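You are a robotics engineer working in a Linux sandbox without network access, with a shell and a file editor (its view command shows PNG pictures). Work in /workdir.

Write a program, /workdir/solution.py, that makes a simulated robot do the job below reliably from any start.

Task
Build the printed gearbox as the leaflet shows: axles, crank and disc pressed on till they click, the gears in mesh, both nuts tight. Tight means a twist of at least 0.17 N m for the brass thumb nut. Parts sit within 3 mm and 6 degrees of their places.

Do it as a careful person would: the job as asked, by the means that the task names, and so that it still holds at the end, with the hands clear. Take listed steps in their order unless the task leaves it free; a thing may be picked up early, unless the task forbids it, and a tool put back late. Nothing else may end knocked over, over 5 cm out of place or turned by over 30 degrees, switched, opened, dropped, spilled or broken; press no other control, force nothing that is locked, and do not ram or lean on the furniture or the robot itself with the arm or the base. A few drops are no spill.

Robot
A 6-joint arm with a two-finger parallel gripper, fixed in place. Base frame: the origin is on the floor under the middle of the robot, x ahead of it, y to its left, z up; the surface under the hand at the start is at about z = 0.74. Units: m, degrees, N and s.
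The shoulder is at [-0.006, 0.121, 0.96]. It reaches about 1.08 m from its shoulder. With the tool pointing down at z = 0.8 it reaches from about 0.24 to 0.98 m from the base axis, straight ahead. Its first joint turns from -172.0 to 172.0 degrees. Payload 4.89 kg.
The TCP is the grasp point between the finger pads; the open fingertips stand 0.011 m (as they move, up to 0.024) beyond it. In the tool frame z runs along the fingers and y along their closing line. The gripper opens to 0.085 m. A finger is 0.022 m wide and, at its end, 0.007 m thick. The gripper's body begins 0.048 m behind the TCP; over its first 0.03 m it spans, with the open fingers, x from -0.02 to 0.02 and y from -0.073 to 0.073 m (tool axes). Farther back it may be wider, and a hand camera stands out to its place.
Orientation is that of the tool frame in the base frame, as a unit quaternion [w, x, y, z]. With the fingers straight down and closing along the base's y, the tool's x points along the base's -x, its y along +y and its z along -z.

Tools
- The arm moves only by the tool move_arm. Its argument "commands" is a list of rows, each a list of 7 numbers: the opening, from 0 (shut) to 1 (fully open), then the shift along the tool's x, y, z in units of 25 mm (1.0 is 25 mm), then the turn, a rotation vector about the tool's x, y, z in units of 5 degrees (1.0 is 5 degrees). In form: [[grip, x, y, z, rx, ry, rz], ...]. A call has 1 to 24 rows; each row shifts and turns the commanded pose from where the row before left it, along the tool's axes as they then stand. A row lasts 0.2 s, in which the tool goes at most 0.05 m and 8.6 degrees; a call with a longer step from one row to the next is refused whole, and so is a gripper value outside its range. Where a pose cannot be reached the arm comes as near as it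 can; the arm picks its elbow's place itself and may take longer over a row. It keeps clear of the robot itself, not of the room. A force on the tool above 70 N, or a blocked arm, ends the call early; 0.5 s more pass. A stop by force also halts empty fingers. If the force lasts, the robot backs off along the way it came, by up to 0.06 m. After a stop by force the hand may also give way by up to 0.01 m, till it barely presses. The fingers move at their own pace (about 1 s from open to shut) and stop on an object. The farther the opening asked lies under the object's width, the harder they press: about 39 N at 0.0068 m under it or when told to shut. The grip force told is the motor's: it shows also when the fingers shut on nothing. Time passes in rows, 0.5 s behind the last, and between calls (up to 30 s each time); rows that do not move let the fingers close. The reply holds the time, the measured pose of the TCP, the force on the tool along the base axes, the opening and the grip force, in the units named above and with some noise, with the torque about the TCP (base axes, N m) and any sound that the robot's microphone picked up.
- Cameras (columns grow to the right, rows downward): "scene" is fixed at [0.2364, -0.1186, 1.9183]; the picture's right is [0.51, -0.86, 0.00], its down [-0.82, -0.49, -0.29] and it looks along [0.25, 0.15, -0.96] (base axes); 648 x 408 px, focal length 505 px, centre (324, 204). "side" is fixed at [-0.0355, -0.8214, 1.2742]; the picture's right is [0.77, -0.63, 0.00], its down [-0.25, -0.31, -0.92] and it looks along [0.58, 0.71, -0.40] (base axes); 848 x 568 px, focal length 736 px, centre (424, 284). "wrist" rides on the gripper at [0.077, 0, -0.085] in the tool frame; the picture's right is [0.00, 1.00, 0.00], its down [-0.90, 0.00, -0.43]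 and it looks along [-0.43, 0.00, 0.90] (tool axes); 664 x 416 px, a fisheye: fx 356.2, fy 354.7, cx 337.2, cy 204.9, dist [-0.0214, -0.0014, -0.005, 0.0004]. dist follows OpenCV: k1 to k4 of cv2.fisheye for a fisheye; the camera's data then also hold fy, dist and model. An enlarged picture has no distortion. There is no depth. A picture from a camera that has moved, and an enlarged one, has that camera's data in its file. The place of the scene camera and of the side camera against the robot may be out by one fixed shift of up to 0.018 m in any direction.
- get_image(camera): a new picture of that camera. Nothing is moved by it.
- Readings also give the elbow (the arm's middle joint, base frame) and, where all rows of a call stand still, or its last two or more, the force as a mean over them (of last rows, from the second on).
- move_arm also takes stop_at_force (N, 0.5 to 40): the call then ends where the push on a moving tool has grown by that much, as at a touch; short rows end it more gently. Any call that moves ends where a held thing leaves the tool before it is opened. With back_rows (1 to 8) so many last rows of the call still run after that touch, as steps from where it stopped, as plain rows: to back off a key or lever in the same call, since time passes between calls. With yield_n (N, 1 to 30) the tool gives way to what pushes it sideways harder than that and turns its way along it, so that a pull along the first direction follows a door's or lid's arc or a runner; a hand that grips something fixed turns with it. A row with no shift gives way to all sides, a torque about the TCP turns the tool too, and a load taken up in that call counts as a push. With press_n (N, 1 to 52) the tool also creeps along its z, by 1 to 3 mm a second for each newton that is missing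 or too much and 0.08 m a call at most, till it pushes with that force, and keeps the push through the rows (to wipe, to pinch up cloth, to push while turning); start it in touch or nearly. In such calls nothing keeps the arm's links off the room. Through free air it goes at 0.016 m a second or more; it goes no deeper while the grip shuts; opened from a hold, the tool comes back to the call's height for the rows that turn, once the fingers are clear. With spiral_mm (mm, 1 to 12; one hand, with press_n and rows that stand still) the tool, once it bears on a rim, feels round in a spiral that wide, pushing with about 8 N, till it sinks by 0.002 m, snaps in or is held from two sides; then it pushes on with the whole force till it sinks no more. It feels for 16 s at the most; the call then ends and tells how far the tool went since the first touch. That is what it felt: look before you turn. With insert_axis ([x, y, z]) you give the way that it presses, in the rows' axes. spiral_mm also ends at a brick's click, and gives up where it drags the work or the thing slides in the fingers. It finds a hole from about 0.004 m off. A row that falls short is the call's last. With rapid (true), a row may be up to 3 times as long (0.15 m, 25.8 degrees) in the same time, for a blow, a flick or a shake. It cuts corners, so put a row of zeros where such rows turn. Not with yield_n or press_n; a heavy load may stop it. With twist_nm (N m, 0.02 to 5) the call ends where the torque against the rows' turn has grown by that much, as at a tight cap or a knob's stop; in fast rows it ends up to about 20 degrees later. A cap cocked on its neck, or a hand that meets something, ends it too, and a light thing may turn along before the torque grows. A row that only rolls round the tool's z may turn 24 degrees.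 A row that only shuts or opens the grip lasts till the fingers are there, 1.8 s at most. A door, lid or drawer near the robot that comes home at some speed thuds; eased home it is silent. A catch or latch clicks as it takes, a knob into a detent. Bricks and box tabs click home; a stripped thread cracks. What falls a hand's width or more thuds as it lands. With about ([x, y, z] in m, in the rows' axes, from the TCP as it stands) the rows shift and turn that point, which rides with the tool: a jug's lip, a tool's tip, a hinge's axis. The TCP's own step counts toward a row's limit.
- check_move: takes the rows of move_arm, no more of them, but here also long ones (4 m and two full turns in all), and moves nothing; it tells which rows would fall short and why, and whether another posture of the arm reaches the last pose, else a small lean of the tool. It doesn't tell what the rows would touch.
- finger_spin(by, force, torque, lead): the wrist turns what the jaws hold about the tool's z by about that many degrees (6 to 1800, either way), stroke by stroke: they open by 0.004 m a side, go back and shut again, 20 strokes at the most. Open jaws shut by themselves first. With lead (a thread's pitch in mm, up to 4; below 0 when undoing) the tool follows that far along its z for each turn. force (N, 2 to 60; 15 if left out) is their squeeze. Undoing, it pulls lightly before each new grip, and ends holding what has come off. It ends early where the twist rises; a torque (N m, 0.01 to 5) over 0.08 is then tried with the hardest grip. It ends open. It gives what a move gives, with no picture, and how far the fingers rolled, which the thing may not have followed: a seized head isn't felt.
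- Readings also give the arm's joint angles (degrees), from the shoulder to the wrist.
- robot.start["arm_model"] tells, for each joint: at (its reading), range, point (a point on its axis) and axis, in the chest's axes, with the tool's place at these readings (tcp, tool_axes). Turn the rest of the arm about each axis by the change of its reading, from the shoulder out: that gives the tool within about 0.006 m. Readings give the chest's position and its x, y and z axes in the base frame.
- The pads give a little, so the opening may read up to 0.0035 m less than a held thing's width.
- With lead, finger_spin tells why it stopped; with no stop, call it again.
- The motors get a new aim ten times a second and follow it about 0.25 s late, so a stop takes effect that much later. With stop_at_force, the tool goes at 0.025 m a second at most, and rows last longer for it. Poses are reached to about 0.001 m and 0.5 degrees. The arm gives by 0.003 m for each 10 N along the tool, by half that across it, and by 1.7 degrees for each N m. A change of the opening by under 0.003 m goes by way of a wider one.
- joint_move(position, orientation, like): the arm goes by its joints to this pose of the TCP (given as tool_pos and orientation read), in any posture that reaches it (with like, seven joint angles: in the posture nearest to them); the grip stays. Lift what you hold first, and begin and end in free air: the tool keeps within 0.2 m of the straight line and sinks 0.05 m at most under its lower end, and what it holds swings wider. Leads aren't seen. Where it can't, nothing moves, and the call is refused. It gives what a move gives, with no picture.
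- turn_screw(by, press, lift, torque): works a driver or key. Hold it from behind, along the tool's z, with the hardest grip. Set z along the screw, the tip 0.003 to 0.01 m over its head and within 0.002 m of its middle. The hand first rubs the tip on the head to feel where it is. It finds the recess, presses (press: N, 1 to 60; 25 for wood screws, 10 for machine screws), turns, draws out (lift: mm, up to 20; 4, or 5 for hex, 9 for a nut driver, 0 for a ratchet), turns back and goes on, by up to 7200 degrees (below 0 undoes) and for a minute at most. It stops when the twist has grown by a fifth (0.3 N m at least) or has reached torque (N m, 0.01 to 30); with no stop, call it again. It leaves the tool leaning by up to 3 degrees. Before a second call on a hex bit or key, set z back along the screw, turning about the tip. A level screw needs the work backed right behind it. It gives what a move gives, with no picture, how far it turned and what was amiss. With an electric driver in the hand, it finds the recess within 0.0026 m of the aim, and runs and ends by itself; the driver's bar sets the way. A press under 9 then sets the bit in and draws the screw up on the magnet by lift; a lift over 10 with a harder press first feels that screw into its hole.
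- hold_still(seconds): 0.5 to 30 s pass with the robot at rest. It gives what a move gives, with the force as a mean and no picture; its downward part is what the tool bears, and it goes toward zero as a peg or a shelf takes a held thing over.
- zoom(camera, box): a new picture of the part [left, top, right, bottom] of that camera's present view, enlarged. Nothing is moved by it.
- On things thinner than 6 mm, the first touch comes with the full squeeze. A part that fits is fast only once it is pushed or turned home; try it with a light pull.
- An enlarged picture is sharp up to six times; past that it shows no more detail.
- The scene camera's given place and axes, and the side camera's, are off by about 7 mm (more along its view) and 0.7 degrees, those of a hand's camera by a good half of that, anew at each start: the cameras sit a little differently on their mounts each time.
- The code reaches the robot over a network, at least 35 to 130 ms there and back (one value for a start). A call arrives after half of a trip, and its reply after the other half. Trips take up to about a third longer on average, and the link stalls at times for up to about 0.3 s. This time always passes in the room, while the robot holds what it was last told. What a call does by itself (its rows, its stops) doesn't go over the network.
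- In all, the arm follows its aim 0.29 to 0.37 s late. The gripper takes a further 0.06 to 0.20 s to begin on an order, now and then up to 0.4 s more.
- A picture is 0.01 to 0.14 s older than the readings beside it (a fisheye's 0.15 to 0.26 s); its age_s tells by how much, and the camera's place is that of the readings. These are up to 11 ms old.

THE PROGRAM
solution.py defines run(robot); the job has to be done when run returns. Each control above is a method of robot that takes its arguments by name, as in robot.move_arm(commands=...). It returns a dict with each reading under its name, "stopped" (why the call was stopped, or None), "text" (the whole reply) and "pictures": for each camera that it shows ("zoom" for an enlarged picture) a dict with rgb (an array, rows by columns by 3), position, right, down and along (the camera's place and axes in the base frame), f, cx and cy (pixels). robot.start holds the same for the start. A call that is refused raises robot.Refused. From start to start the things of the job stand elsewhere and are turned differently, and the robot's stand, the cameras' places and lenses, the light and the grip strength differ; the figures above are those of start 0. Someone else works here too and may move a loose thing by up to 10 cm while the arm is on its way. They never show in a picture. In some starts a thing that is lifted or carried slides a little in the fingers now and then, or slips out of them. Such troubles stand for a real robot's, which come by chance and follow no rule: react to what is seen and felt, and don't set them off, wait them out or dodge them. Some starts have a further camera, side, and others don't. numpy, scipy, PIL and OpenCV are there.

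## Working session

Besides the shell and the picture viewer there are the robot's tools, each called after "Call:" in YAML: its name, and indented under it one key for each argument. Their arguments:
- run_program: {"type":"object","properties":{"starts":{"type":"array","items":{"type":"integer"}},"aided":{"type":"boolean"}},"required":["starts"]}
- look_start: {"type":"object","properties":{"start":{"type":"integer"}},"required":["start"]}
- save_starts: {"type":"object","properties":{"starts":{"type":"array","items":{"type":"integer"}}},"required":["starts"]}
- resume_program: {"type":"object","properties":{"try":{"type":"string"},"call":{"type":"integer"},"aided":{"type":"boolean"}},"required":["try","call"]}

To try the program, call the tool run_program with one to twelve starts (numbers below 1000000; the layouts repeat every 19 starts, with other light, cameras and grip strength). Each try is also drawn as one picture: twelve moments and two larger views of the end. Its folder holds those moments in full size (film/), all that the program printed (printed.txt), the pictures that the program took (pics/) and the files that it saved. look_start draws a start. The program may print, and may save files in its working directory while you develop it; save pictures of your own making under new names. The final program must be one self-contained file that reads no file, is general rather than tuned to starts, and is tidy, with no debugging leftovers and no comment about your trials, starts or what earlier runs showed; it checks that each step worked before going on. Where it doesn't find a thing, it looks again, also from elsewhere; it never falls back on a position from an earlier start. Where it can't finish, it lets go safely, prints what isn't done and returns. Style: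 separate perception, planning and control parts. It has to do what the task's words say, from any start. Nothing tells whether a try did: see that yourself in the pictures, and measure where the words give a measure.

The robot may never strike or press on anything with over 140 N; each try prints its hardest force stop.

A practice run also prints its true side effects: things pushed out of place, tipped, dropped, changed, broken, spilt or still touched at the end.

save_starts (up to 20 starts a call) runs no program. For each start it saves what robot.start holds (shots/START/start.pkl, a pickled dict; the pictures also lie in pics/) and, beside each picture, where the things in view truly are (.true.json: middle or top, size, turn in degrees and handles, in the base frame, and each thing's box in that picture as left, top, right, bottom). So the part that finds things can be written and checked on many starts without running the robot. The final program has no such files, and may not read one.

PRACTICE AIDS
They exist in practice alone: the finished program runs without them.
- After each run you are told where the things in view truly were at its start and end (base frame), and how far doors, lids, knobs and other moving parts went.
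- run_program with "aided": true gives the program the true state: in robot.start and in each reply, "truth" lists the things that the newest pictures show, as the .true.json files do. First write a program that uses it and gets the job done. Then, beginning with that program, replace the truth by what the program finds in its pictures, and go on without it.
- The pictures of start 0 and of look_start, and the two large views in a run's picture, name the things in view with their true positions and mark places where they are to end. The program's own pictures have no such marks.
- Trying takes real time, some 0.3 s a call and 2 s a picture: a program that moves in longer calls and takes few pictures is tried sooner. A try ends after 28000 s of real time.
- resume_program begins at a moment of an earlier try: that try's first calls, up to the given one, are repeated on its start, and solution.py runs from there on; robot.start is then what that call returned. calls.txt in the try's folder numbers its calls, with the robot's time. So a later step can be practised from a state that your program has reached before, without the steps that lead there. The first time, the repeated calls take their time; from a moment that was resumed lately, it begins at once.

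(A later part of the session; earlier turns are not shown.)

```bash
cd /workdir && cat src/g_scout.py src/f_ctl.py
```

```text
SURVEY = [(-0.36, 0.67), (-0.12, 0.67), (0.12, 0.67), (0.02, 0.26), (-0.12, 0.26), (-0.36, 0.26),
          (-0.36, -0.15), (-0.12, -0.15), (0.12, -0.15)]
#              aside, distance, turn, pitch, roll, bearing
CALIBRATION = [(0, 0.27, 0, -15, 0, 25), (0, 0.27, 0, 30, 0, 20), (0, 0.2, 0, 0, 0, 15), (0.12, 0.33, 0, 0, 0, 15),
               (-0.12, 0.33, 0, 0, 0, 15), (0, 0.27, 80, 15, 20, 15), (0, 0.22, 140, 0, 0, 15),
               (0, 0.27, -80, 15, -20, 15), (0, 0.36, -130, 10, 0, 15)]


class Scout:
    """Takes the hand about the bench, and keeps up with what stands where."""

    def __init__(self, arm):
        self.arm = arm
        self.bench = Bench(self.glimpse())
        self.planner = Planner(arm.kinematics, self.bench)

    def glimpse(self):
        """The bench's frame from any camera; the arm swings aside till one of them shows it."""
        arm, pictures = self.arm, self.arm.robot.start["pictures"]
        for swing in (0, -45, 45, -90, 90, None):
            for picture in pictures.values():
                pose = find_bench(View(picture), TABLE)
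                if pose is not None:
                    return pose
            if swing is not None:
                arm.move(frame(direction(swing) * 0.5 + UP * (TABLE + 0.42), axes=hand_axes(swing)), still=2)
                pictures = {name: arm.robot.get_image(camera=name)["pictures"][name] for name in pictures}
        raise Impasse("no camera shows the bridge bar")

    def outward(self, point):
        return heading(point - self.arm.kinematics.origin)

    def travel(self, goals, space=None):
        """Goes to the first of the goals that the arm can get to by a clear way, and tells whether there was one."""
        arm, space = self.arm, space or self.planner.space()
        for goal in islice(goals, 10):
            route = space.route(arm.aim, goal, arm.gap, arm.held)
            if route is not None and not arm.follow(route, still=2):
                raise Mishap("the hand was stopped on its way")
            if route is not None and length(arm.pose[:3, 3] - goal[:3, 3]) < 8 * MM:
                return True
        return False

    def masked(self, view, *things):
        """The view behind some things and the part in the hand."""
        return view.behind([*things, self.arm.load] if self.arm.held else things)

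    def scan(self, wishes, distance, bearing, *doubtful):
        """Whole pictures of some points, each from about a given side."""
        space = self.planner.space(*doubtful)
        return [self.masked(self.arm.view()) for target, yaw in wishes
                if self.travel(space.viewpoints(target, distance, yaw, bearing), space)]

    def survey(self, *doubtful, turn=0):
        bench = self.bench.pose
        return self.scan([(apply(bench, (x, y, 0)), heading(bench[:3, 0]) + turn) for x, y in SURVEY], 0.37, 15, *doubtful)

    def scan_around(self, point, turns=(0, 70, -70), distance=0.33, bearing=15):
        return self.scan([(point, self.outward(point) + turn) for turn in turns], distance, bearing)

    def explore(self):
        """Finds the fixtures, the base, the error of the camera's mount and the parts."""
        bench = self.bench
        for turn in (0, 40, -40):
            doubtful = [bench.leaflet.at(shifted(bench.leaflet.pose, bench.pose[:3, :3] @ (-0.02, y, 0))) for y in (-0.11, 0.09)]
            with suppress(Mishap):
                views = self.survey(*doubtful, turn=turn)
                bench.find_fixtures(views)
                if self.calibrate(find_base(views, bench)):
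                    break
        else:
            raise Impasse("the base was not found")
        for view in views:
            view.remount(self.arm.mount)
        bench.find_fixtures(views)
        for fit in sorted(bench.resting_parts(views), key=lambda fit: 0.15 * bool(fit.tip) - fit.match):
            if bench.missing[fit.model]:
                bench.loose.append(fit)
        if bench.missing:
            with suppress(Mishap):
                self.seek(bench.base.position)

    def calibrate(self, base):
        """Finds the camera's mount from pictures of the base, and tells whether they agree."""
        bench, deck, views = self.bench, base.position + UP * DECK * MM, []
        space, yaw = Space(self.arm.kinematics, bench.table + 0.075, [bench.leaflet]), self.outward(deck)
        for aside, distance, turn, *lean in CALIBRATION:
            pose = space.lookout(deck + direction(yaw + 90) * aside, distance, yaw + turn, *lean)
            if space.free(pose) and self.travel([pose], space):
                views.append(self.arm.view(deck, 0.13))
        if len(views) < 4:
            return False
        mount, base = calibrate(views, base)
        if base.match > 0.6:
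            self.arm.mount, bench.base, bench.pose[2, 3] = mount, base, base.position[2]
        return base.match > 0.6

    def seek(self, near):
        """Looks for the missing parts around a point, then closer and from more sides, then all over the bench."""
        bench, spot = self.bench, self.bench.support(near)
        for look in (lambda: self.scan_around(spot), lambda: self.scan_around(spot, (-135, -45, 45, 135), 0.25, 35),
                     self.survey, lambda: self.survey(turn=60), lambda: self.survey(turn=-60)):
            views = look()
            bench.drop_absent(views)
            for find in (lambda: bench.resting_parts(views) + bench.landed_axles(views, spot), lambda: bench.stray_parts(views)):
                for fit in sorted(find(), key=lambda fit: 0.3 * length(fit.middle - spot) - fit.match)[:4]:
                    part = self.examine(fit) if bench.missing[fit.model] else None
                    bench.loose += bench.new_among([part] if part else [])
                if not bench.missing:
                    return

    def close_up(self, part, turn):
        """An enlarged picture of a part with nothing before it, if there is a place from which to take one."""
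        space = self.planner.space(part, without=part)
        others = [thing for thing in space.things if thing is not part]
        if not self.travel(space.viewpoints(part.middle, 0.2, self.outward(part.middle) + turn, 20, others), space):
            return []
        view = self.arm.view(part.middle, max(part.model.radius, part.model.height / 2) + 0.025)
        return [view.behind(thing for thing in others if thing.distance(part.middle)[0] < 0.15)]

    def examine(self, part):
        """A part as it looks from close by, or None if it does not show there."""
        views, fit = [], Thing(part.model, part.pose)
        for turn in (0, 70, -70):
            views += self.close_up(part, turn)
            if views and self.bench.bears(part):
                tips = {part.tip} if part.model is AXLE else {part.tip, 0}
                fit = max((fit_part(views, part.model, tip, part.footing) for tip in tips), key=lambda fit: fit.match)
                if fit.match < 0.15:
                    return None
                if fit.match > 0.65 and (len(views) > 1 or not fit.tip):
                    return fit
        if len(views) > 1:
            other = self.bench.fit_anyhow(views, part.model, part.middle, part)
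            fit = other if other.match > fit.match + 0.07 else fit
        return fit if fit.match > LIKELY else None

    def revisit(self, part):
        """A loose part as it is now, or None if it has gone; a neighbour that has gone is looked for at once."""
        bench, fit = self.bench, self.examine(part)
        bench.loose.remove(part)
        if fit is None:
            return None
        gone = bench.drop_absent([self.arm.view().behind([fit])])
        bench.loose.append(fit)
        if gone:
            self.seek(gone[0])
        return fit if fit in bench.loose else None

    def seek_base(self):
        bench = self.bench
        base = find_base(self.scan_around(bench.base.position), bench)
        bench.base = base.at(frame(np.r_[base.position[:2], bench.table], bench.base.yaw + wrap(base.yaw - bench.base.yaw, 180)))

    def on_pin(self, step):
        """The part of a step on its pin: plainly in its place, or at one height from two sides. None if it is not there."""
        bench, place, earlier = self.bench, apply(self.bench.base.pose, step.place), []
        for turn in (None, 90, -90):
            if turn is not None:
                self.travel(self.planner.space().viewpoints(place, 0.22, bench.base.yaw + turn, 30))
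            view = self.arm.view(place, 0.09)
            bench.follow_base(view.behind([Thing(step.model, bench.base.pose @ frame(step.place))]))
            fit = fit_on_pin(view.behind(bench.fixed), step.model, bench.base, step.place, step.travel)
            if fit.match > 0.55 and fit.position[2] < place[2] + SEATED:
                return fit
            for other in earlier:
                worse, better = sorted((fit, other), key=lambda fit: fit.match)
                if worse.match > 0.33 and better.match > LIKELY and abs(fit.position[2] - other.position[2]) < 3 * MM:
                    return better
            earlier.append(fit)
        return None


# ======================================================================== control

GIVE = 0.3 * MM    # how far the arm gives along the tool for each newton


class Mishap(Exception):
    """Something went amiss that another attempt may mend."""


class Impasse(Exception):
    """The work cannot go on."""


class Arm:
    """The robot's calls in terms of poses."""

    def __init__(self, robot):
        self.robot = robot
        self.kinematics = Kinematics(robot.start)
        self.lens = robot.start["pictures"].get("wrist") or robot.get_image(camera="wrist")["pictures"]["wrist"]
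        self.bias = apply(View(self.lens).stated, inverse(CAMERA_ON_TOOL)[:3, 3]) - robot.start["tool_pos"]
        self.mount = np.eye(4)
        self.held = None        # the part in the hand, in the tool's frame
        self.width = 0.0        # of that part, between the pads
        self.lost_at = None     # where a part last slipped out
        self.clicked = False    # whether a click was heard since this was last cleared
        self.popped = False     # likewise, whether something was heard to come out of its catch
        self.read(robot.start)
        self.lose_track()
        self.opening = min(self.gap, WIDEST)

    @property
    def load(self):
        return self.held.at(self.pose @ self.held.pose)

    def read(self, reply):
        w, x, y, z = reply["orientation"]
        self.pose = frame(reply["tool_pos"] + self.bias, axes=Rotation.from_quat([x, y, z, w]).as_matrix())
        self.gap, self.squeeze = reply["finger_gap"], reply["finger_force"]
        self.force, self.reply = np.array(reply["ft_force"]), reply
        self.clicked = self.clicked or bool(re.search("heard:.*(snap|click)", reply["text"]))
        self.popped = self.popped or bool(re.search("heard:.*pop", reply["text"]))
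        return reply

    @property
    def fell_short(self):
        return "out of reach" in self.reply["text"]

    def send(self, rows, **options):
        """Runs rows, and tells why they were stopped if they were."""
        try:
            return self.read(self.robot.move_arm(commands=rows, **options))["stopped"]
        except self.robot.Refused as refusal:
            raise Mishap(f"a move was refused: {refusal}") from refusal

    def follow(self, poses, still=1, **options):
        """Runs through the poses; tells whether the arm got through without a stop."""
        grip = float(np.clip(self.opening / WIDEST, 0, 1))
        poses = [*poses] + [poses[-1] if poses else self.aim] * still
        for first in range(0, len(poses), 24):
            path = [self.aim, *poses[first:first + 24]]
            steps = [inverse(before) @ after for before, after in zip(path, path[1:])]
            rows = [[grip, *(step[:3, 3] / 0.025).tolist(), *(rotation_vector(step) / 5).tolist()] for step in steps]
            stopped = self.send(rows, **options)
            if not (stopped or options or self.fell_short) and length(self.pose[:3, 3] - path[-1][:3, 3]) > 3 * MM:
                stopped = self.send([[grip] + [0] * 6] * 4)
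            self.track(path, stopped, "press_n" in options)
            if self.held and self.gap < self.width - 5 * MM:
                self.lost_at, self.held = self.load.middle, None
                raise Mishap("it slipped out of the fingers")
            if stopped or self.fell_short:
                return not stopped
        return True

    def track(self, path, stopped, pressed):
        """Keeps up with the commanded pose, from which the next rows will start."""
        here = self.pose[:3, 3]
        strides = length(np.diff([pose[:3, 3] for pose in path], axis=0))
        self.aim = path[-1]
        self.doubt += (0.003 * strides.sum()) ** 2
        if stopped and "on the row's line" in stopped:
            row = min(int(re.search(r"row (\d+)", stopped).group(1)), len(path) - 1)
            before, line = path[row - 1], path[row][:3, 3] - path[row - 1][:3, 3]
            self.aim = shifted(before, line * ((here - before[:3, 3]) @ line) / (line @ line + 1e-12))
        elif stopped or self.fell_short:
            self.lose_track()
        elif pressed:
            self.aim = shifted(self.aim, UP * (here[2] - self.aim[2, 3] - self.force[2] * GIVE))
            self.doubt += (0.5 * MM) ** 2
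        elif strides.sum() > 2 * MM and length(self.force) < 2:
            scatter = (0.5 * MM if strides.max() < 6 * MM else 1.4 * MM) ** 2
            gain = self.doubt / (self.doubt + scatter)
            self.aim = shifted(self.aim, gain * (here - self.aim[:3, 3]))
            self.aim = turned(self.aim, 0.3 * rotation_vector(self.pose @ inverse(self.aim)), self.aim[:3, 3])
            self.doubt *= 1 - gain

    def lose_track(self):
        self.aim, self.doubt = self.pose, MM ** 2

    def move(self, goal, step=45 * MM, **options):
        return self.follow(self.kinematics.blend(self.aim, goal, step), **options)

    def shift(self, offset, **options):
        return self.move(shifted(self.aim, offset), **options)

    def set_fingers(self, opening, **options):
        self.opening = opening
        self.follow([], **options)

    def spin(self, **options):
        self.read(self.robot.finger_spin(**options))
        self.opening = self.gap
        self.lose_track()

    def view(self, centre=None, radius=0.0):
        """A picture from the hand camera: all that it sees, or an enlarged part around a point."""
        if centre is None:
            picture = self.robot.get_image(camera="wrist")["pictures"]["wrist"]
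        else:
            whole = View(self.lens)
            whole.stated = self.pose @ CAMERA_ON_TOOL
            whole.remount(self.mount)
            half = np.clip(radius / whole.pixel(centre), 56, whole.size[1] / 2)
            middle = np.clip(whole.project(centre), half, whole.size - half)
            box = np.r_[middle - half, middle + half].round().astype(int).tolist()
            picture = self.robot.zoom(camera="wrist", box=box)["pictures"]["zoom"]
        view = View(picture, self.mount)
        self.pose = view.stated @ inverse(CAMERA_ON_TOOL)
        view.blockers.append(Thing(hand_model(round(self.gap / MM)), self.pose))
        return view
```

```bash
cd /workdir && cat src/h_build.py
```

```text
class Builder:
    """Fetches the parts and fits them, checking each one before the next."""

    def __init__(self, arm, scout):
        self.arm, self.scout, self.bench, self.planner = arm, scout, scout.bench, scout.planner
        self.slid = 0.0         # how far the part in the hand was seen to slide in the fingers
        self.tries = 0          # how often it was brought to its place with this grip
        self.brought = False    # whether the part of this step has gone towards its pin since it was last taken
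        self.last_seen = self.bench.base.position

    # ---------------------------------------------------------------- taking a part

    def choose(self, step):
        """A grip on a loose part for the step; None if a part had first to be brought into the open."""
        bench, awkward = self.bench, []
        if bench.missing[step.model]:
            self.scout.seek(self.last_seen)
        parts = [part for part in bench.loose if part.model is step.model]
        if not parts:
            raise Impasse(f"no {step.model.name} was found")
        for part in sorted(parts, key=self.planner.urgency):
            self.last_seen, part = part.middle, self.scout.revisit(part) if part in bench.loose else None
            if part is None:
                raise Mishap("it is no longer where it was")
            grip = self.planner.grip(part, step)
            if grip is not None:
                return grip
            awkward.append(part)
        if not any(map(self.move_aside, awkward)):
            raise Mishap("it cannot be gripped where it lies")
        return None

    def move_aside(self, part):
        """Brings a part that cannot be gripped into the open; tells whether there was a way to."""
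        if self.planner.remoteness(part.middle):
            return self.drag(part) or self.shove(part)
        return self.shove(part) or self.drag(part)

    def shove(self, part):
        """Pushes a part aside with the shut fingertips; tells whether there was a way to."""
        arm, plan = self.arm, self.planner.shoving(part)
        if plan is None:
            return False
        start, way, idle = plan
        self.planner.failed.append(start)
        arm.set_fingers(0, still=2)
        if not self.scout.travel([shifted(start, UP * 0.015)]):
            return False
        if arm.move(start, step=3 * MM, stop_at_force=4):
            arm.follow([shifted(start, way * share) for share in np.linspace(0, 1, 20)], stop_at_force=6)
            run = length(arm.pose[:3, 3] - start[:3, 3])
            part.pose = shifted(part.pose, way * max(0.0, run - idle) / length(way))
            arm.follow([shifted(start, way * share) for share in np.linspace(run / length(way), 0, 10)])
        self.rise(self.bench.table + DECK * MM + HOVER)
        return True

    def drag(self, part):
        """Bears lightly on a part with the shut fingertips and draws it aside; tells whether there was a way to."""
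        arm, plan = self.arm, self.planner.dragging(part)
        if plan is None:
            return False
        pose, way = plan
        arm.set_fingers(0, still=2)
        if not self.scout.travel([shifted(pose, UP * 0.015)]):
            return False
        arm.move(shifted(pose, -UP * 3 * MM), step=2 * MM, stop_at_force=3)
        arm.shift(way, step=4 * MM, press_n=3, **self.downward())
        part.pose = shifted(part.pose, (arm.pose[:3, 3] - pose[:3, 3]) * [1, 1, 0])
        self.rise(part.cloud[:, 2].max() + 0.02)
        return True

    def grasp(self, grip):
        """Comes down on a part, shuts the fingers, and sees how it sits in them."""
        arm, bench, part = self.arm, self.bench, grip.part
        radius, rise = max(part.model.radius, 0.03) + 0.01, part.cloud[:, 2].max() + 8 * MM - lowest(grip.pose, grip.width)
        self.planner.failed.append(grip.pose)
        arm.set_fingers(grip.opening)
        if not self.scout.travel([shifted(grip.pose, UP * rise)]):
            raise Mishap("there is no way to it")
        seen = refit([arm.view(part.middle, radius).behind(bench.fixed)], part)
        if seen.match < min(0.3, part.match / 2):
            raise Mishap("it is no longer where it was")
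        if not arm.move(shifted(grip.pose, seen.middle - part.middle), step=5 * MM, stop_at_force=8):
            raise Mishap("the fingers met something")
        arm.set_fingers(0, still=2)
        if arm.gap < 2 * MM and part.match < SURE:
            bench.mistaken.append(part)
            bench.forget(part)
        if abs(arm.gap + 0.5 * MM - grip.width) > 3 * MM:
            raise Mishap("the fingers did not shut on it as they should")
        self.planner.failed.pop()
        closing = arm.pose[:3, 1]
        across = (arm.pose[:3, 3] - seen.position) @ closing - (grip.pose[:3, 3] - part.position) @ grip.pose[:3, 1]
        view = arm.view(part.middle, radius).behind(bench.fixed)
        held = fit_in_hand(view, seen.at(shifted(seen.pose, closing * across)), arm.pose, direction(heading(closing) + 90), 3 * MM)
        arm.held, arm.width, self.slid, self.tries = held.at(inverse(arm.pose) @ held.pose), grip.width, 0.0, 0
        bench.forget(part)

    def look_at_hold(self, view):
        """Sees whether the part has slid or swung in the fingers."""
        arm = self.arm
        load = fit_in_hand(view, arm.load, arm.pose, arm.pose[:3, 2], 12 * MM)
        if load.match < 0.5:
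            load = fit_in_hand(view, arm.load, arm.pose, arm.pose[:3, 2], 12 * MM, apply(arm.pose, UP * 12 * MM))
        self.slid += length(load.middle - arm.load.middle)
        arm.held = load.at(inverse(arm.pose) @ load.pose)

    def rise(self, level):
        """Takes the hand and its load up above a level; an empty hand opens wide if there is room."""
        arm = self.arm
        for _ in range(2):
            bottom = min(lowest(arm.aim, arm.gap), arm.load.cloud[:, 2].min() if arm.held else np.inf)
            if arm.move(arm.kinematics.drawn_in(shifted(arm.aim, UP * max(0.0, level - bottom))), step=15 * MM):
                break
        if not arm.held and self.planner.space().room(arm.aim, WIDEST) > 3 * MM:
            arm.set_fingers(WIDEST, still=2)

    def let_go(self, clear_of):
        self.arm.held = None
        self.arm.set_fingers(min(self.arm.gap + 10 * MM, WIDEST), still=2)
        self.rise(clear_of)

    def park(self):
        """Sets the part in the hand down on a free spot."""
        arm, self.brought = self.arm, False
        for height in (0.03, 0.02):
            pose = self.planner.parking(arm.held, arm.width, self.last_seen)
            if pose is None:
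                raise Mishap("there is no place to set it down")
            if not self.scout.travel([shifted(pose, UP * height)]):
                self.planner.failed.append(pose)
                raise Mishap("there is no way to where it was to be set down")
            self.look_at_hold(arm.view(arm.load.middle, 0.06))
        arm.move(shifted(pose, -UP * (MM + self.slid)), step=2 * MM, stop_at_force=4)
        load = arm.load
        tip = 90 if load.model is AXLE else 0 if tilt(load.pose) < 70 else load.tip
        part = resting(load.model, tip, heading(load.pose[:3, 2]) if tip else load.yaw, self.bench.support(load.footing))
        self.last_seen = part.middle
        self.bench.loose.append(part)
        self.let_go(load.cloud[:, 2].max() + 0.02)

    def fetch(self, step):
        """Takes a part for the step, setting it down and taking it anew where the first grip will not do."""
        arm, self.brought = self.arm, False
        for _ in range(6):
            grip = self.choose(step)
            if grip is not None:
                self.grasp(grip)
                arm.move(arm.kinematics.drawn_in(shifted(arm.aim, UP * 0.03)), step=10 * MM)
                if grip.direct:
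                    return
                self.park()
        raise Mishap("it could not be taken upright")

    # ---------------------------------------------------------------- fitting it

    def misplacement(self, part, step):
        """How far a part is from the place of a step, along the axes of the base."""
        return apply(inverse(self.bench.base.pose), part.position) - step.place

    def height(self, step):
        return self.misplacement(self.arm.load, step)[2]

    def offset(self, step):
        return length(self.misplacement(self.arm.load, step)[:2])

    def downward(self):
        """What tells a pressing call which way is down."""
        down = -self.arm.aim[2, :3]
        return {} if down[2] > 0.9995 else {"insert_axis": down.tolist()}

    def sight(self, step):
        """Sees the part and the base anew, and tells how far the part is out of line."""
        view = self.arm.view(self.arm.load.position, 0.07)
        self.look_at_hold(view)
        if not self.bench.follow_base(self.scout.masked(view)):
            self.scout.seek_base()
            return np.inf
        return self.offset(step) + tilt(self.arm.load.pose) * MM / 2

    def sink(self, step, over, stride, aside=0.0):
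        """Brings the part down to so far over where it enters."""
        seated = self.planner.seated(self.arm.held, step, heading(self.arm.aim[:3, 1]) - 90)
        self.arm.move(shifted(seated, UP * (step.travel + over + self.slid) + aside), step=stride)

    def line_up(self, step):
        """Brings the part just over its pin or hole, as the pictures show the two."""
        arm, self.tries = self.arm, self.tries + 1
        self.brought, arm.clicked = True, False
        for _ in range(3):
            seated = self.planner.seating(arm.held, arm.width, step, slack=2)
            if seated is None or not self.scout.travel([shifted(seated, UP * (HOVER - step.seat * MM))]):
                self.park()
                raise Mishap("there is no way to its place with this grip")
            if self.sight(step) < 3 * MM:
                break
        else:
            raise Mishap("it could not be lined up")
        if step.model is AXLE:
            self.sink(step, 12 * MM, 15 * MM)
            if self.sight(step) == np.inf:
                raise Mishap("the base was not where it had been")
        for _ in range(3):
            self.sink(step, 7 * MM, 3 * MM)
            self.sink(step, 3.5 * MM, 2 * MM)
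            if self.offset(step) < 0.8 * MM:
                break

    def lower(self, step):
        """Slides the part down its pin till it bears; teeth are turned into mesh, and a part that catches is eased on."""
        arm, caught = self.arm, np.inf
        pecks = [direction(turn) * MM for turn in range(0, 720, 144)] + [np.zeros(3)] if step.model is AXLE else []
        for _ in range(6 + len(pecks)):
            arm.shift(-UP * (self.height(step) + 4 * MM + self.slid), step=2.5 * MM, stop_at_force=9 if step.clicks else 6)
            height = self.height(step)
            if height < (step.loose + 3.5) * MM or step.clicks and arm.clicked:
                return
            if step.model in DRIVEN_BY and height < 13 * MM:
                wiggle = 0.7 * TOOTH * np.sin(np.linspace(0, 2 * np.pi, 20))
                arm.follow([turned(arm.aim, UP * turn, arm.load.position) for turn in wiggle], press_n=2, **self.downward())
            elif pecks and height > 10 * MM:
                self.sink(step, 3 * MM, 2 * MM, aside=pecks.pop())
            elif height < caught - 5 * MM:
                caught = height
                timed_out = arm.follow([], still=2, press_n=5 if step.model is NUT else 8, spiral_mm=3, **self.downward())
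                if timed_out and self.height(step) > caught - 6 * MM:
                    break
            else:
                break
        if self.height(step) > step.travel - 10 * MM:
            raise Mishap(f"it stuck {self.height(step) / MM:.0f} mm above its place")

    def fasten(self, step):
        """Presses or screws the part home if it needs that, and takes the hand off it."""
        arm = self.arm
        if step.clicks:
            arm.follow([], still=4, press_n=0.5 * arm.squeeze, **self.downward())
        arm.shift(UP * max(0.0, arm.force[2] - 1) * GIVE)
        if step.model is NUT:
            self.tighten(step)
        self.let_go(self.bench.table + (DECK + max(step.seat + step.model.height / MM, 68) + 25) * MM)
        if step.clicks and not arm.clicked:
            raise Mishap("it did not click")

    def tighten(self, step):
        """Runs the nut down its stud till it resists a twist well over the one asked for."""
        arm, torque = self.arm, float(np.clip(0.0095 * self.arm.squeeze, 0.2, 0.25))
        underside = arm.load.position[2] - max(0.0, self.height(step) - step.loose * MM)
        too_high, arm.held = lowest(arm.pose, arm.width) - underside - 2 * MM, None
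        if abs(too_high) > 1.5 * MM:
            arm.set_fingers(arm.width + 8 * MM, still=2)
            arm.shift(-UP * too_high, step=2 * MM)
        for _ in range(6):
            arm.spin(by=1800, lead=1.0, torque=torque)
            arm.set_fingers(0, still=2)
            if abs(arm.gap - arm.width) > 3 * MM:
                raise Mishap("it is no longer between the fingers")
            arm.move(turned(arm.aim, -UP * 16, arm.aim[:3, 3]), twist_nm=0.2)
            if "torque" in (arm.reply["stopped"] or ""):
                return
        raise Mishap("it did not come tight")

    def push_home(self, part):
        """Presses on a part with the shut fingertips, harder and harder till it clicks."""
        arm = self.arm
        face = apply(part.pose, UP * max(solid.high for solid in part.model.solids if solid.distance(np.zeros(2)) < 0))
        arm.set_fingers(0, still=2)
        if not self.scout.travel(self.planner.pushing(face, 0.03), self.planner.space(part)):
            raise Mishap("there is no way to press on it")
        arm.clicked = False
        arm.shift(-UP * 0.035, step=3 * MM, stop_at_force=5)
        for force in (12, 20, 30):
            if not arm.clicked:
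                arm.follow([], still=6, press_n=force)
        self.rise(face[2] + 0.05)

    def secure_axles(self):
        """Presses the axles that can be got at home again, if something was heard to come loose."""
        if self.arm.popped:
            self.arm.popped = False
            for axle in (part for part in self.bench.assembly if part.model is AXLE):
                with suppress(Mishap):
                    self.push_home(axle)

    def fit(self, step):
        """Takes a part to its place and fastens it there."""
        if self.arm.held and self.tries >= 2:
            self.park()
        if not self.arm.held:
            self.fetch(step)
        self.line_up(step)
        self.lower(step)
        self.fasten(step)

    def mend(self, step, part):
        """Goes on with a part that is on its pin, but no longer in the hand."""
        if step.clicks:
            self.push_home(part)
        elif self.misplacement(part, step)[2] > SEATED or step.model is NUT:
            grip = self.planner.grip(part, step)
            if grip is None:
                raise Mishap("it cannot be gripped on its pin")
            self.grasp(grip)
            self.lower(step)
            self.fasten(step)

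    def inspect(self, step):
        """Checks by a picture that the part is in its place, and enters it as fitted."""
        part = self.scout.on_pin(step)
        if part is None:
            raise Mishap("it does not show in its place")
        if self.misplacement(part, step)[2] > SEATED:
            raise Mishap(f"it sits {self.misplacement(part, step)[2] / MM:.0f} mm too high")
        self.bench.fitted.append(Thing(step.model, frame(step.place, part.yaw - self.bench.base.yaw)))

    def withdraw(self):
        """After a mishap: takes the hand up out of the work, with the part if it still has it."""
        arm, level = self.arm, self.bench.table + DECK * MM + HOVER
        if arm.lost_at is not None:
            self.last_seen, arm.lost_at = arm.lost_at, None
        elif self.brought:
            self.last_seen = arm.pose[:3, 3]
        if arm.held or arm.opening > 0:
            self.rise(level)
        else:
            self.let_go(level)

    def carry_out(self, step):
        """Does a step, mending what goes amiss."""
        self.brought = False
        for attempt in range(16):
            try:
                if attempt:
                    self.withdraw()
                part = self.scout.on_pin(step) if self.brought and not self.arm.held else None
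                if part is None:
                    self.fit(step)
                else:
                    self.mend(step, part)
                self.inspect(step)
                return self.secure_axles()
            except Mishap as mishap:
                print(f"{step}: {mishap}")
        raise Impasse(f"{step} could not be fitted")

    def finish(self):
        """Leaves the hand empty, open and well above the work."""
        with suppress(Mishap):
            self.withdraw()
            if self.arm.held:
                self.park()
        with suppress(Mishap):
            if self.arm.held:
                self.arm.shift(-UP * (self.arm.load.footing[2] - self.bench.table), step=4 * MM, stop_at_force=4)
        self.let_go(self.bench.table + 0.2)


def run(robot):
    arm, left = Arm(robot), list(STEPS)
    try:
        scout = Scout(arm)
        scout.explore()
        builder = Builder(arm, scout)
        try:
            while left:
                builder.carry_out(left[0])
                del left[0]
        finally:
            builder.finish()
    except (Mishap, Impasse, robot.Refused) as trouble:
        print(f"Stopped: {trouble}")
    print("Not done: " + ", ".join(map(str, left)) if left else "The gearbox is built.")
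```

```bash
cd /workdir && cat src/e_plan.py && cat rp.py fp.py cfg.py tail_drop4.py t107.py
```

```text
@dataclass
class Hold:
    """Where the pads bear on a part (mm): their distance, the stretch of its axis, and the level of the fingertips."""
    width: float
    zone: tuple
    level: float
    yaws: tuple = tuple(range(0, 360, 15))
    x: float = 0


BY_SMALL_WHEEL, BY_BIG_WHEEL = Hold(27.4, (9, 18), 10, tuple(range(15, 360, 30))), Hold(56, (0, 9), -2)
HOLDS = {AXLE: [Hold(8, (10, 70), 45)], SHORT: [Hold(18, (0, 9), 1.5)], MEDIUM: [Hold(18, (0, 18), 4)],
         LONG: [Hold(18, (0, 27), 13)], PILLAR: [Hold(18, (0, 46), 30)], NUT: [Hold(24.6, (0, 11.5), 2)],
         PINION: [Hold(17.8, (18, 66), 46)], RED: [Hold(17.8, (9, 39), 20), BY_BIG_WHEEL],
         BLUE: [BY_SMALL_WHEEL, BY_BIG_WHEEL], GREEN: [BY_SMALL_WHEEL, BY_BIG_WHEEL],
         BAR: [Hold(30, (0, 8), -2, (0, 180))], DISC: [Hold(52, (15, 24), 12)],
         CRANK: [Hold(26, (0, 15), 2, (0, 180)), Hold(12, (21, 40), 24, x=33.2)]}


@dataclass
class Step:
    """A part's place (mm): along the base, the height of its foot over the deck, and the height at which it enters."""
    model: Model
    x: float
    seat: float
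    entry: float = 56
    loose: float = 0    # how far above its seat it comes to rest before it is pressed or screwed home
    clicks: bool = False

    @property
    def place(self):
        return np.array([self.x, 0, DECK + self.seat]) * MM

    @property
    def travel(self):
        """How far the part goes down from where it enters, in metres."""
        return (self.entry - self.seat) * MM

    def __str__(self):
        return f"the {self.model.name} at x = {self.x:.0f} mm"


STEPS = [*(Step(AXLE, x, -14, 0, 2, True) for x in AXLE_X),
         Step(SHORT, AXLE_X[1], 0), Step(MEDIUM, AXLE_X[2], 0), Step(LONG, AXLE_X[3], 0),
         Step(PINION, AXLE_X[0], 0), Step(BLUE, AXLE_X[1], 9), Step(GREEN, AXLE_X[2], 18), Step(RED, AXLE_X[3], 27),
         Step(PILLAR, -STUD, 0, 68), Step(PILLAR, STUD, 0, 68), Step(MEDIUM, AXLE_X[1], 27), Step(SHORT, AXLE_X[2], 36),
         Step(BAR, 0, 46, 68), Step(NUT, -STUD, 54, 68, 6), Step(NUT, STUD, 54, 68, 6),
         Step(CRANK, AXLE_X[0], 56, 66, 5, True), Step(DISC, AXLE_X[3], 56, 66, 5, True)]
DRIVEN_BY = {BLUE: PINION, GREEN: BLUE, RED: GREEN}
TOOTH = 360 / 26
HOVER = 80 * MM      # the height over the deck at which a part is lined up
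SEATED = 2.5 * MM    # how high a part may seem to be in a picture and yet be in its place
LEANS = sorted(product(range(-50, 51, 10), range(-45, 46, 15)), key=length)    # of the shut hand: pitch and roll


@dataclass
class Grip:
    part: Thing
    pose: np.ndarray
    width: float
    opening: float
    direct: bool    # whether the part can go to its place without being set down first
    cost: float


def upright_pitch(held):
    """The lean of the tool at which the part in the hand stands upright."""
    return float(np.degrees(np.arctan2(held.pose[0, 2], -held.pose[2, 2])))


def hanging(up, gap):
    """How far the hand, with a margin for the camera, hangs under the TCP if `up` is the vertical in the tool's frame."""
    return np.maximum(-(up @ hand_model(round(gap / MM)).corners.T).min(-1), 4 * MM - (up @ HOUSING.corners.T).min(-1))


def lowest(pose, gap):
    return pose[2, 3] - hanging(pose[2, :3], gap)


def touching(point, yaw, pitch, roll):
    """The pose of the shut hand with the lowest edge of its fingertips at a point."""
    axes = hand_axes(yaw, pitch) @ rotation((roll, 0, 0))
    corners = np.array([(x, y, fingertip(0)) for x, y in product((-11 * MM, 11 * MM), (-7 * MM, 7 * MM))]) @ axes.T
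    return frame(point - corners[corners[:, 2] < corners[:, 2].min() + MM].mean(0), axes=axes)


def alike(pose, other):
    """Whether the fingers stand about the same way in two poses."""
    local = inverse(pose) @ other
    return length(local[:3, 3]) < 12 * MM and abs(local[1, 1]) > 0.9 and local[2, 2] > 0.95


def setting(held, width):
    """How best to set a part down, upright or an axle flat: the cost, the tool's lean, and its height over the table."""
    pitches = np.arange(-65, 61, 5) + upright_pitch(held) % 5
    ups = np.column_stack([np.sin(np.radians(pitches)), 0 * pitches, -np.cos(np.radians(pitches))])
    amiss = abs(abs(wrap(pitches - upright_pitch(held))) - 90 * (held.model is AXLE))
    part, hand = -(ups @ held.cloud.T).min(1), hanging(ups, width) + 1.2 * MM
    costs = amiss / 8 + np.maximum(0, hand - part) / (2 * MM) + np.maximum(0, abs(pitches) - 50) / 10
    return min(zip(costs, pitches, np.maximum(part, hand)))


class Planner:
    """Chooses grips, and the poses of the hand at a part's place, from what is known of the bench."""

    def __init__(self, kinematics, bench):
        self.kinematics, self.bench = kinematics, bench
        self.failed = []    # poses of the tool that are better not tried again

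    def space(self, *extra, without=None):
        loose = [part for part in self.bench.loose if part is not without]
        return Space(self.kinematics, self.bench.table, [*self.bench.fixed, *loose, *extra])

    def urgency(self, part):
        """The order in which to take like parts: first one that is in the way, then those seen well, the nearest first."""
        base = self.bench.base
        return base.distance(part.cloud).min() > 10 * MM, part.match < SURE, length(part.middle - base.middle)

    def reaches(self, pose, rise, slack=0):
        return all(self.kinematics.posture(shifted(pose, UP * z)).possible(slack) for z in (0, rise))

    def wanted_yaw(self, model):
        """The turn that a part should have on the base, and the period after which it is as good again."""
        if model in DRIVEN_BY:
            driver = next(part for part in self.bench.fitted if part.model is DRIVEN_BY[model])
            return TOOTH / 2 - driver.yaw * 12 / 26, TOOTH
        return 0, model.period if model in (BAR, CRANK) else 0

    def seated(self, held, step, yaw):
        """The pose of the tool, turned about so, at which the part in the hand is in its place."""
        base, (wanted, period) = self.bench.base, self.wanted_yaw(step.model)
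        pose = frame(axes=hand_axes(yaw, upright_pitch(held)))
        if period:
            pose = frame(yaw=wrap(base.yaw + wanted - held.at(pose @ held.pose).yaw, period)) @ pose
        return shifted(pose, apply(base.pose, step.place) - apply(pose, held.position))

    def seating(self, held, width, step, slack=0):
        """The best such pose, with the fingers across the base if they can be; None if there is none."""
        space, options = self.space(), []
        for turn in sorted(range(0, 360, 15), key=lambda turn: abs(wrap(turn, 180))):
            pose = self.seated(held, step, self.bench.base.yaw + turn)
            roll = abs(self.kinematics.posture(pose).roll)
            if self.reaches(pose, HOVER - step.seat * MM, slack) and roll < (140 if step.model is NUT else 163) + 4 * slack:
                floor = pose[2, 3] - fingertip(width) - 12 * MM
                room = min(space.room(pose, gap, above=floor) for gap in (width, width + 10 * MM))
                if room > -slack * MM and lowest(pose, width) > self.bench.table + 10 * MM:
                    options.append((abs(wrap(turn, 180)) / 30 + roll / 180 + max(0, 1 - room / (3 * MM)), len(options), pose))
            if options and min(options)[0] < abs(wrap(turn, 180)) / 30:
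                break
        return min(options)[2] if options else None

    def pushing(self, point, height):
        """Poses of the shut hand, straight above a point, from which it can press on it."""
        space = self.space()
        for turn in sorted(range(0, 360, 15), key=lambda turn: abs(wrap(turn - 90, 180))):
            pose = frame(point + UP * fingertip(0), axes=hand_axes(self.bench.base.yaw + turn))
            if self.reaches(pose, height) and space.room(pose, 0, above=point[2] + MM) > 2 * MM:
                yield shifted(pose, UP * height)

    def parking(self, held, width, near):
        """A pose of the tool that sets the part down on a free spot within easy reach; None if there is none."""
        _, pitch, height = setting(held, width)
        space, origin = self.space(), self.kinematics.origin
        runs = [np.arange(low + 0.1, high - 0.1, 0.02) for low, high in BENCH_TOP]
        spots = [self.bench.support(apply(self.bench.pose, (x, y, 0))) for x, y in product(*runs)]
        spots = [spot for spot in spots if 0.42 < length((spot - origin)[:2]) < 0.75]
        for spot in sorted(spots, key=lambda spot: length(spot - near)):
            others = space.points[space.points[:, 2] > spot[2] + MM]
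            if spot[2] > self.bench.table + 10 * MM or length((others - spot)[:, :2]).min() < held.model.radius + 0.04:
                continue
            for turn in sorted(range(-180, 180, 30), key=abs):
                pose = frame(UP * (spot[2] + height), axes=hand_axes(heading(spot - origin) + turn, pitch))
                pose = shifted(pose, (spot - apply(pose, held.middle)) * [1, 1, 0])
                if (self.reaches(pose, 0.08) and self.kinematics.posture(pose).stretch > 0.27
                        and all(length(pose[:3, 3] - other[:3, 3]) > 0.04 for other in self.failed)
                        and space.room(pose, width + 20 * MM, above=spot[2] + MM) > 12 * MM):
                    return pose
        return None

    def grip_options(self, part):
        """Ways to take a part with their costs, the cheapest first: hold, yaw, lean, shift across, lift and spare opening."""
        axis, options = part.pose[:3, 2], []
        for rank, hold in enumerate(HOLDS[part.model]):
            yaws = part.yaw + np.array(hold.yaws) if abs(axis[2]) > 0.96 else heading(axis) + np.array([0, 180])
            for yaw, pitch in product(yaws, (0, *(side * lean for lean in (8, 16, 24, 32, 40, 45, 50, 60) for side in (-1, 1)))):
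                askew = np.degrees(np.arccos(np.clip(-hand_axes(yaw, pitch)[:, 2] @ axis, -1, 1)))
                cost = 3 * rank + askew / 10 + max(0, abs(pitch) - 45) / 5 + (2 if pitch else 0)
                options += [(cost + abs(shift) / 5 + lift / 4 + (14 - spare) / 8, hold, yaw, pitch, shift * MM, lift * MM, spare * MM)
                            for shift, lift, spare in product((0, -4, 4, -8, 8), (0, 2, 4.5, 8), (14, 7))]
        return sorted(options, key=lambda option: option[0])

    def grip(self, part, step):
        """The best grip on a part for a step, from either end if that is all the same; None if there is none."""
        around = self.space(without=part)
        around.keep_near(part.middle, 0.4)
        ends = [part, part.reversed()] if part.model in REVERSIBLE and tilt(part.pose) > 45 else [part]
        return min(filter(None, (self.best_grip(end, step, around) for end in ends)), key=lambda grip: grip.cost, default=None)

    def best_grip(self, part, step, around):
        ground = min(self.bench.support(part.middle)[2], part.footing[2])
        itself, best, least = Space(self.kinematics, ground, [part]), None, np.inf
        for cost, hold, yaw, pitch, shift, lift, spare in self.grip_options(part):
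            if cost >= least:
                break
            width, axes = hold.width * MM, hand_axes(yaw, pitch)
            first, last = max(hold.level, hold.zone[0]), hold.zone[1]
            pinch = apply(part.pose, np.array([hold.x, 0, (first + last) / 2]) * MM)
            pose = frame(pinch + axes @ (shift, 0, ((first + last) / 2 - hold.level) * MM - fingertip(width)), axes=axes)
            pose = shifted(pose, UP * (lift + max(0, ground + 1.2 * MM - lowest(pose, width))))
            held = part.at(inverse(pose) @ part.pose)
            line = apply(held.pose, [(hold.x * MM, 0, z * MM) for z in np.arange(hold.zone[0] + 0.5, hold.zone[1])])
            contact = ((abs(line[:, 0]) < 9.5 * MM) & (line[:, 2] < fingertip(width)) & (line[:, 2] > -0.015)).sum()
            cost += 2 * max(0, 1 - contact / (last - first)) + 4 * sum(alike(pose, other) for other in self.failed)
            if contact < 3 or cost >= least or not self.reaches(pose, part.model.height + 0.02):
                continue
            plain = hold is HOLDS[part.model][0] and abs(upright_pitch(held)) < 3 and not (shift and part.model is NUT)
            direct, detour = plain or part.model in (AXLE, BAR), (12 if part.model is AXLE else 3) + setting(held, width)[0]
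            if not direct and cost + detour >= least:
                continue
            room = min(around.room(pose, gap, above=ground + MM) for gap in (width + spare, width + 2 * MM))
            cost += max(0, 7 - room / MM) / 2 + abs(self.kinematics.posture(pose).roll) / 400
            if room < 0.6 * MM or cost >= least or itself.room(pose, width + 3 * MM, above=ground) < 0.2 * MM:
                continue
            way_out = min(around.room(shifted(pose, UP * z), width + spare) for z in (0.03, 0.06, 0.09))
            cost += max(0, 10 - way_out / MM) / 2 + 15 * (way_out < min(room, 4 * MM) - MM)
            direct = direct and self.seating(held, width, step) is not None
            cost += 0 if direct else detour
            if cost < least:
                best, least = Grip(part, pose, width, width + spare, direct, cost), cost
        return best

    def remoteness(self, point):
        """How far a point lies outside the ring in which the hand works with ease."""
        return max(0.0, abs(length((point - self.kinematics.origin)[:2]) - 0.58) - 0.26)

    def ways_out(self, part, space):
        """Headings and distances by which a part can be moved into the open without meeting anything, the best first."""
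        foot, ways = part.footing, []
        others = space.points[space.points[:, 2] > foot[2] + MM]
        for yaw, far in product(range(0, 360, 15), (0.015, 0.03, 0.06)):
            way = direction(yaw) * far
            gaps = [part.at(shifted(part.pose, way * share)).distance(others).min(initial=0.06) for share in np.linspace(0, 1, 9)]
            gain = self.remoteness(foot) - self.remoteness(foot + way)
            if min(gaps) > min(gaps[0], 2 * MM) - MM and gain >= 0 and self.bench.holds(foot + 2 * way):
                ways.append((-gain / 2 - gaps[-1] - far / 4, yaw, far))
        return [(yaw, far) for _, yaw, far in sorted(ways)]

    def passes(self, pose, way, space, margin):
        """Whether the shut hand can go from a pose along a way with so much room."""
        poses = (shifted(pose, way * share) for share in np.linspace(1, 0, int(length(way) / (8 * MM)) + 2))
        return all(self.reaches(other, 0.02) and space.room(other, 0) > margin for other in poses)

    def behind(self, part, yaw, space):
        """Poses in which the shut fingertips stand just behind a part that is to move with a heading, the plainest first."""
        around, way, hand, poses = frame(part.footing, yaw), direction(yaw), hand_model(0), []
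        cloud = part.cloud
        (back, right, _), (_, left, top) = (extreme(apply(inverse(around), cloud), axis=0) for extreme in (np.min, np.max))
        for aside, (pitch, roll), turn in product((0, 0.55 * left, 0.55 * right), LEANS[::2], (0, 180, 90, -90)):
            pose = touching(apply(around, (back - 0.03, aside, min(top / 3, 6 * MM))), yaw + turn, pitch, roll)
            if lowest(pose, 0) > self.bench.table + MM and self.reaches(shifted(pose, way * 0.03), 0):
                for _ in range(4):
                    pose = shifted(pose, way * (hand.distance(apply(inverse(pose), cloud)).min() - 3 * MM))
                if space.room(pose, 0) > 1.5 * MM:
                    poses.append(pose)
        return poses

    def shoving(self, part):
        """A pose of the shut hand behind a part, a shift that pushes the part into the open, and how much of it is idle."""
        space, whole = self.space(without=part), self.space()
        space.keep_near(part.middle, 0.4)
        poses = lru_cache(lambda yaw: self.behind(part, yaw, space))
        for (yaw, far), margin in product(self.ways_out(part, space), (3.5 * MM, 1.5 * MM)):
            for pose, run_up in product(poses(yaw), (0, 0.02)):
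                start, way = shifted(pose, -direction(yaw) * run_up), direction(yaw) * (run_up + 3 * MM + far)
                if (not any(alike(start, other) for other in self.failed)
                        and self.passes(start, way, space, margin) and self.passes(start, UP * 0.08, whole, margin / 2)):
                    return start, way, run_up + 3 * MM
        return None

    def dragging(self, part):
        """A pose in which the shut fingertips bear on a part, and a shift that draws it into the open; None if there is none."""
        space, foot, cloud, options = self.space(without=part), part.footing, part.cloud, []
        space.keep_near(foot, 0.4)
        apart = length((cloud - foot)[:, :2])
        top = np.r_[foot[:2], cloud[apart < apart.min() + 4 * MM, 2].max()]
        for yaw, (pitch, roll) in product(range(0, 360, 15), LEANS):
            pose = touching(top, yaw, pitch, roll)
            if self.reaches(pose, 0.02) and space.room(pose, 0) > 2 * MM:
                options.append((np.hypot(pitch, roll) / 10 - min(space.room(pose, 0) / MM, 8), len(options), pose))
        for (yaw, far), (_, _, pose) in product(self.ways_out(part, space), sorted(options)[:40]):
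            if self.passes(pose, direction(yaw) * far, space, 2 * MM):
                return pose, direction(yaw) * far
        return None
from show import *
def replay(run, ns, at=None):
    """views ns of a run and the bench as known at picture `at`"""
    L=LOG(run); P=L['pics']; b=L['bench']; B=Bench(b['pose']); B.leaflet=Thing(LEAFLET,b['leaflet']); B.trays=[Thing(m,p) for m,p in zip((AXLE_TRAY,BAR_TRAY),b['trays'])]
    e=P[at] if at is not None else next(e for e in P[ns[-1]:] if e['blockers'])
    bl=e['blockers']; B.base=Thing(BASE,bl[3][1]); B.fitted=[Thing(MODELS[n],inverse(B.base.pose)@p) for n,p in bl[4:]]
    B.loose=[Thing(MODELS[n],p,m) for n,p,m in (e if at is not None else P[ns[-1]]).get('loose',[])]
    return [mk2(dict(P[n],mount=P[-1]['mount'])) for n in ns],B
def lst(r): return '; '.join(f"{p.model.name} {(p.middle * 1000).round()} {p.match:.2f}" + (' t%d' % tilt(p.pose) if tilt(p.pose) > 5 else '') for p in r)
def kin(k): return Kinematics(pickle.load(open(f'shots/{k%19}/start.pkl','rb')))
"""replay from the pics folder of a final-build run"""
from sv import *
def V(run,n,mount=np.eye(4),gap=85):
    p=glob.glob(f'/workdir/runs/{run}/pics/{n:03d}_*.png')[-1]
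    d=json.load(open(p[:-3]+'json')); d['rgb']=cv2.imread(p)[:,:,::-1].copy()
    v=View(d,mount); v.blockers=[Thing(hand_model(gap),v.stated@inverse(CAMERA_ON_TOOL))]; v.n=n; return v
def nums(run,kind): return [int(os.path.basename(p)[:3]) for p in sorted(glob.glob(f'/workdir/runs/{run}/pics/*_{kind}.png'))]
def setup(run):
    f=f'/workdir/runs/{run}/setup.pkl'
    if not os.path.exists(f):
        for p in sorted(glob.glob(f'/workdir/runs/{run}/pics/00*_s*.png')+glob.glob(f'/workdir/runs/{run}/pics/00[0-4]_w*.png')):
            d=json.load(open(p[:-3]+'json')); d['rgb']=cv2.imread(p)[:,:,::-1].copy(); pose=find_bench(View(d),TABLE)
            if pose is not None: break
        B=Bench(pose); z=nums(run,'zoom'); w=[n for n in nums(run,'wrist') if 0<n<z[0]][-9:]
        views=[V(run,n) for n in w]; B.find_fixtures(views); base=find_base(views,B)
        cal=[V(run,n) for n in z[:9]]; mount,base=calibrate(cal,base); B.base=base; B.pose[2,3]=base.position[2]
        for v in views: v.remount(mount)
        B.find_fixtures(views); loose=[]
        for fit in sorted(B.resting_parts(views), key=lambda fit: 0.15 * bool(fit.tip) - fit.match):
            if B.missing[fit.model]: B.loose.append(fit)
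        pickle.dump(dict(pose=B.pose,leaflet=B.leaflet.pose,trays=[t.pose for t in B.trays],base=base.pose,match=base.match,mount=mount,loose=[(p.model.name,p.pose,p.match) for p in B.loose]),open(f,'wb'))
    b=pickle.load(open(f,'rb')); B=Bench(b['pose']); B.leaflet=Thing(LEAFLET,b['leaflet']); B.trays=[Thing(m,p) for m,p in zip((AXLE_TRAY,BAR_TRAY),b['trays'])]
    B.base=Thing(BASE,b['base'],b['match']); B.loose=[Thing(MODELS[n],p,m) for n,p,m in b['loose']]
    return B,b['mount']
def lst(r): return '; '.join(f"{p.model.name} {(p.middle * 1000).round()} {p.match:.2f}" + (' t%d' % tilt(p.pose) if tilt(p.pose) > 5 else '') for p in r)

CAP = 1500; SKIP_NUT = False


# ---- induced drops (development only)
import sys as _sys, zlib as _z
class _Dropper:
    def __init__(self, robot):
        self._r = robot; self.rng = np.random.default_rng(_z.crc32(robot.start['pictures']['wrist']['rgb'].tobytes())); self.count = Counter(); _S['rng'] = self.rng
    def __getattr__(self, n): return getattr(self._r, n)
    def get_image(self, **k):
        r = self._r.get_image(**k); self.truth(r); return r
    def zoom(self, **k):
        r = self._r.zoom(**k); self.truth(r); return r
    def truth(self, r):
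        try: self.truth2(r)
        except Exception as e: _log('truth error', repr(e), str(r.get('truth'))[:300])
    def truth2(self, r):
        if _S.get('dropped') == _S.get('step', -1) and r.get('truth'):
            T = r['truth']; T = T if isinstance(T, list) else T.get('things', T); key = STEPS[_S['step']].model.name.split()[0]
            if isinstance(T, dict): T = [t for v in T.values() for t in (v['things'] if isinstance(v, dict) else v)]
            txt = '; '.join(f"{np.array(t['centre']) * 1000} t{t.get('tilt')} y{t.get('yaw')}" for t in T if key in t['name'].split() and ('pillar' in t['name']) == (key == 'pillar'))
            if txt and txt != _S.get('truthtxt'): _S['truthtxt'] = txt; _log('   TRUTH', txt)
    def move_arm(self, commands, **k):
        if _S.get('t', 0) > CAP and not _S.get('capped'): _S['capped'] = 1; raise Impasse('time cap')
        f = _sys._getframe(1); names = []
        while f: names.append(f.f_code.co_name); f = f.f_back
        arm, st = _S.get('arm'), _S.get('step')
        if arm and arm.held and 'travel' in names and 'line_up' in names and len(commands) > 8 and not self.count[st]:
            self.count[st] += 1
            if st in _S.setdefault('intravel', set(self.rng.choice(4, 1).tolist())):
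                n = int(self.rng.integers(1, len(commands) - 1)); o = (arm.gap + 0.008) / WIDEST
                rows = commands[:n] + [[o, *r[1:]] for r in commands[n:n + 3]]
                self._r.move_arm(commands=rows)
                r = dict(self._r.move_arm(commands=[[0, 0, 0, 0, 0, 0, 0]] * 3)); r['stopped'] = 'stopped in row 1: the held thing left the tool'
                _S['dropped'] = st; print('INDUCED DROP', STEPS[st].model.name, f'row {n} of {len(commands)}'); return r
        return self._r.move_arm(commands=commands, **k)
def _tighten(self, step):
    self.arm.held = None; self.arm.spin(by=360, lead=1.0, torque=0.2); globals()['SEATED'] = 8 * MM
if SKIP_NUT: Builder.tighten = _tighten
_run0 = _run
def _run(robot): _run0(_Dropper(robot))

_sight = Builder.sight
def _sight2(self, step):
    st, rng, arm = _S['step'], _S['rng'], self.arm
    if _S.get('tried') != st and _S.get('dropped') != st:
        _S['tried'] = st
        if rng.random() < 0.8:
            far = rng.uniform(0, 3) if rng.random() < 0.4 else rng.uniform(4, 20)
            arm.shift(direction(rng.uniform(0, 360)) * far * MM + UP * rng.uniform(-55, 5) * MM, still=2, step=0.015)
            arm.robot.move_arm(commands=[[(arm.gap + 0.008) / WIDEST, 0, 0, 0, 0, 0, 0]] * 3)
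            _S['dropped'] = st; print('INDUCED DROP', step.model.name, f'{far:.0f} mm aside')
            arm.follow([], still=4)
    return _sight(self, step)
Builder.sight = _sight2
_carry3 = Builder.carry_out
def _carry4(self, step):
    if STEPS.index(step) >= 4: STEPS[:] = []; raise Impasse('short build done')
    return _carry3(self, step)
Builder.carry_out = _carry4
def _a(r, dt, self, views, point): _log('landed %.0fs' % dt, _lst(r))
_wrap(Bench, 'landed_axles', _a)
from fp import *
run='023_start79'; B,M=setup(run); z=nums(run,'zoom'); W=nums(run,'wrist')
first=[V(run,n,M) for n in [n for n in W if 0<n<z[0]][-9:]]
pairs=[]
for n in W:
    if n<z[0]: continue
    v=V(run,n,M)
    for f in first:
        d=inverse(f.pose)@v.pose
        if length(d[:3,3])<0.004 and length(rotation_vector(d))<2: pairs.append((f,v)); print(f.n,n,(d[:3,3]*1000).round(1),rotation_vector(d).round(2))
def change(view,earlier,level):
    px=np.stack(np.meshgrid(*map(np.arange,view.size)),-1)
    was=earlier.sample(earlier.features,earlier.project(view.at_height(px,level)))
    d=view.features-was
    return d-np.median(d[::4,::4],axis=(0,1))
out=[]
for f,v in pairs[-9:][3:7]:
    t=time.time(); d=change(v,f,B.table+.01); print(time.time()-t)
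    g=np.clip(length(d)*255/0.3,0,255).astype(np.uint8)
    out.append(np.hstack([v.rgb[:,:,::-1],cv2.cvtColor(g,cv2.COLOR_GRAY2BGR)]))
cv2.imwrite('v/a.png',np.vstack(out))
```

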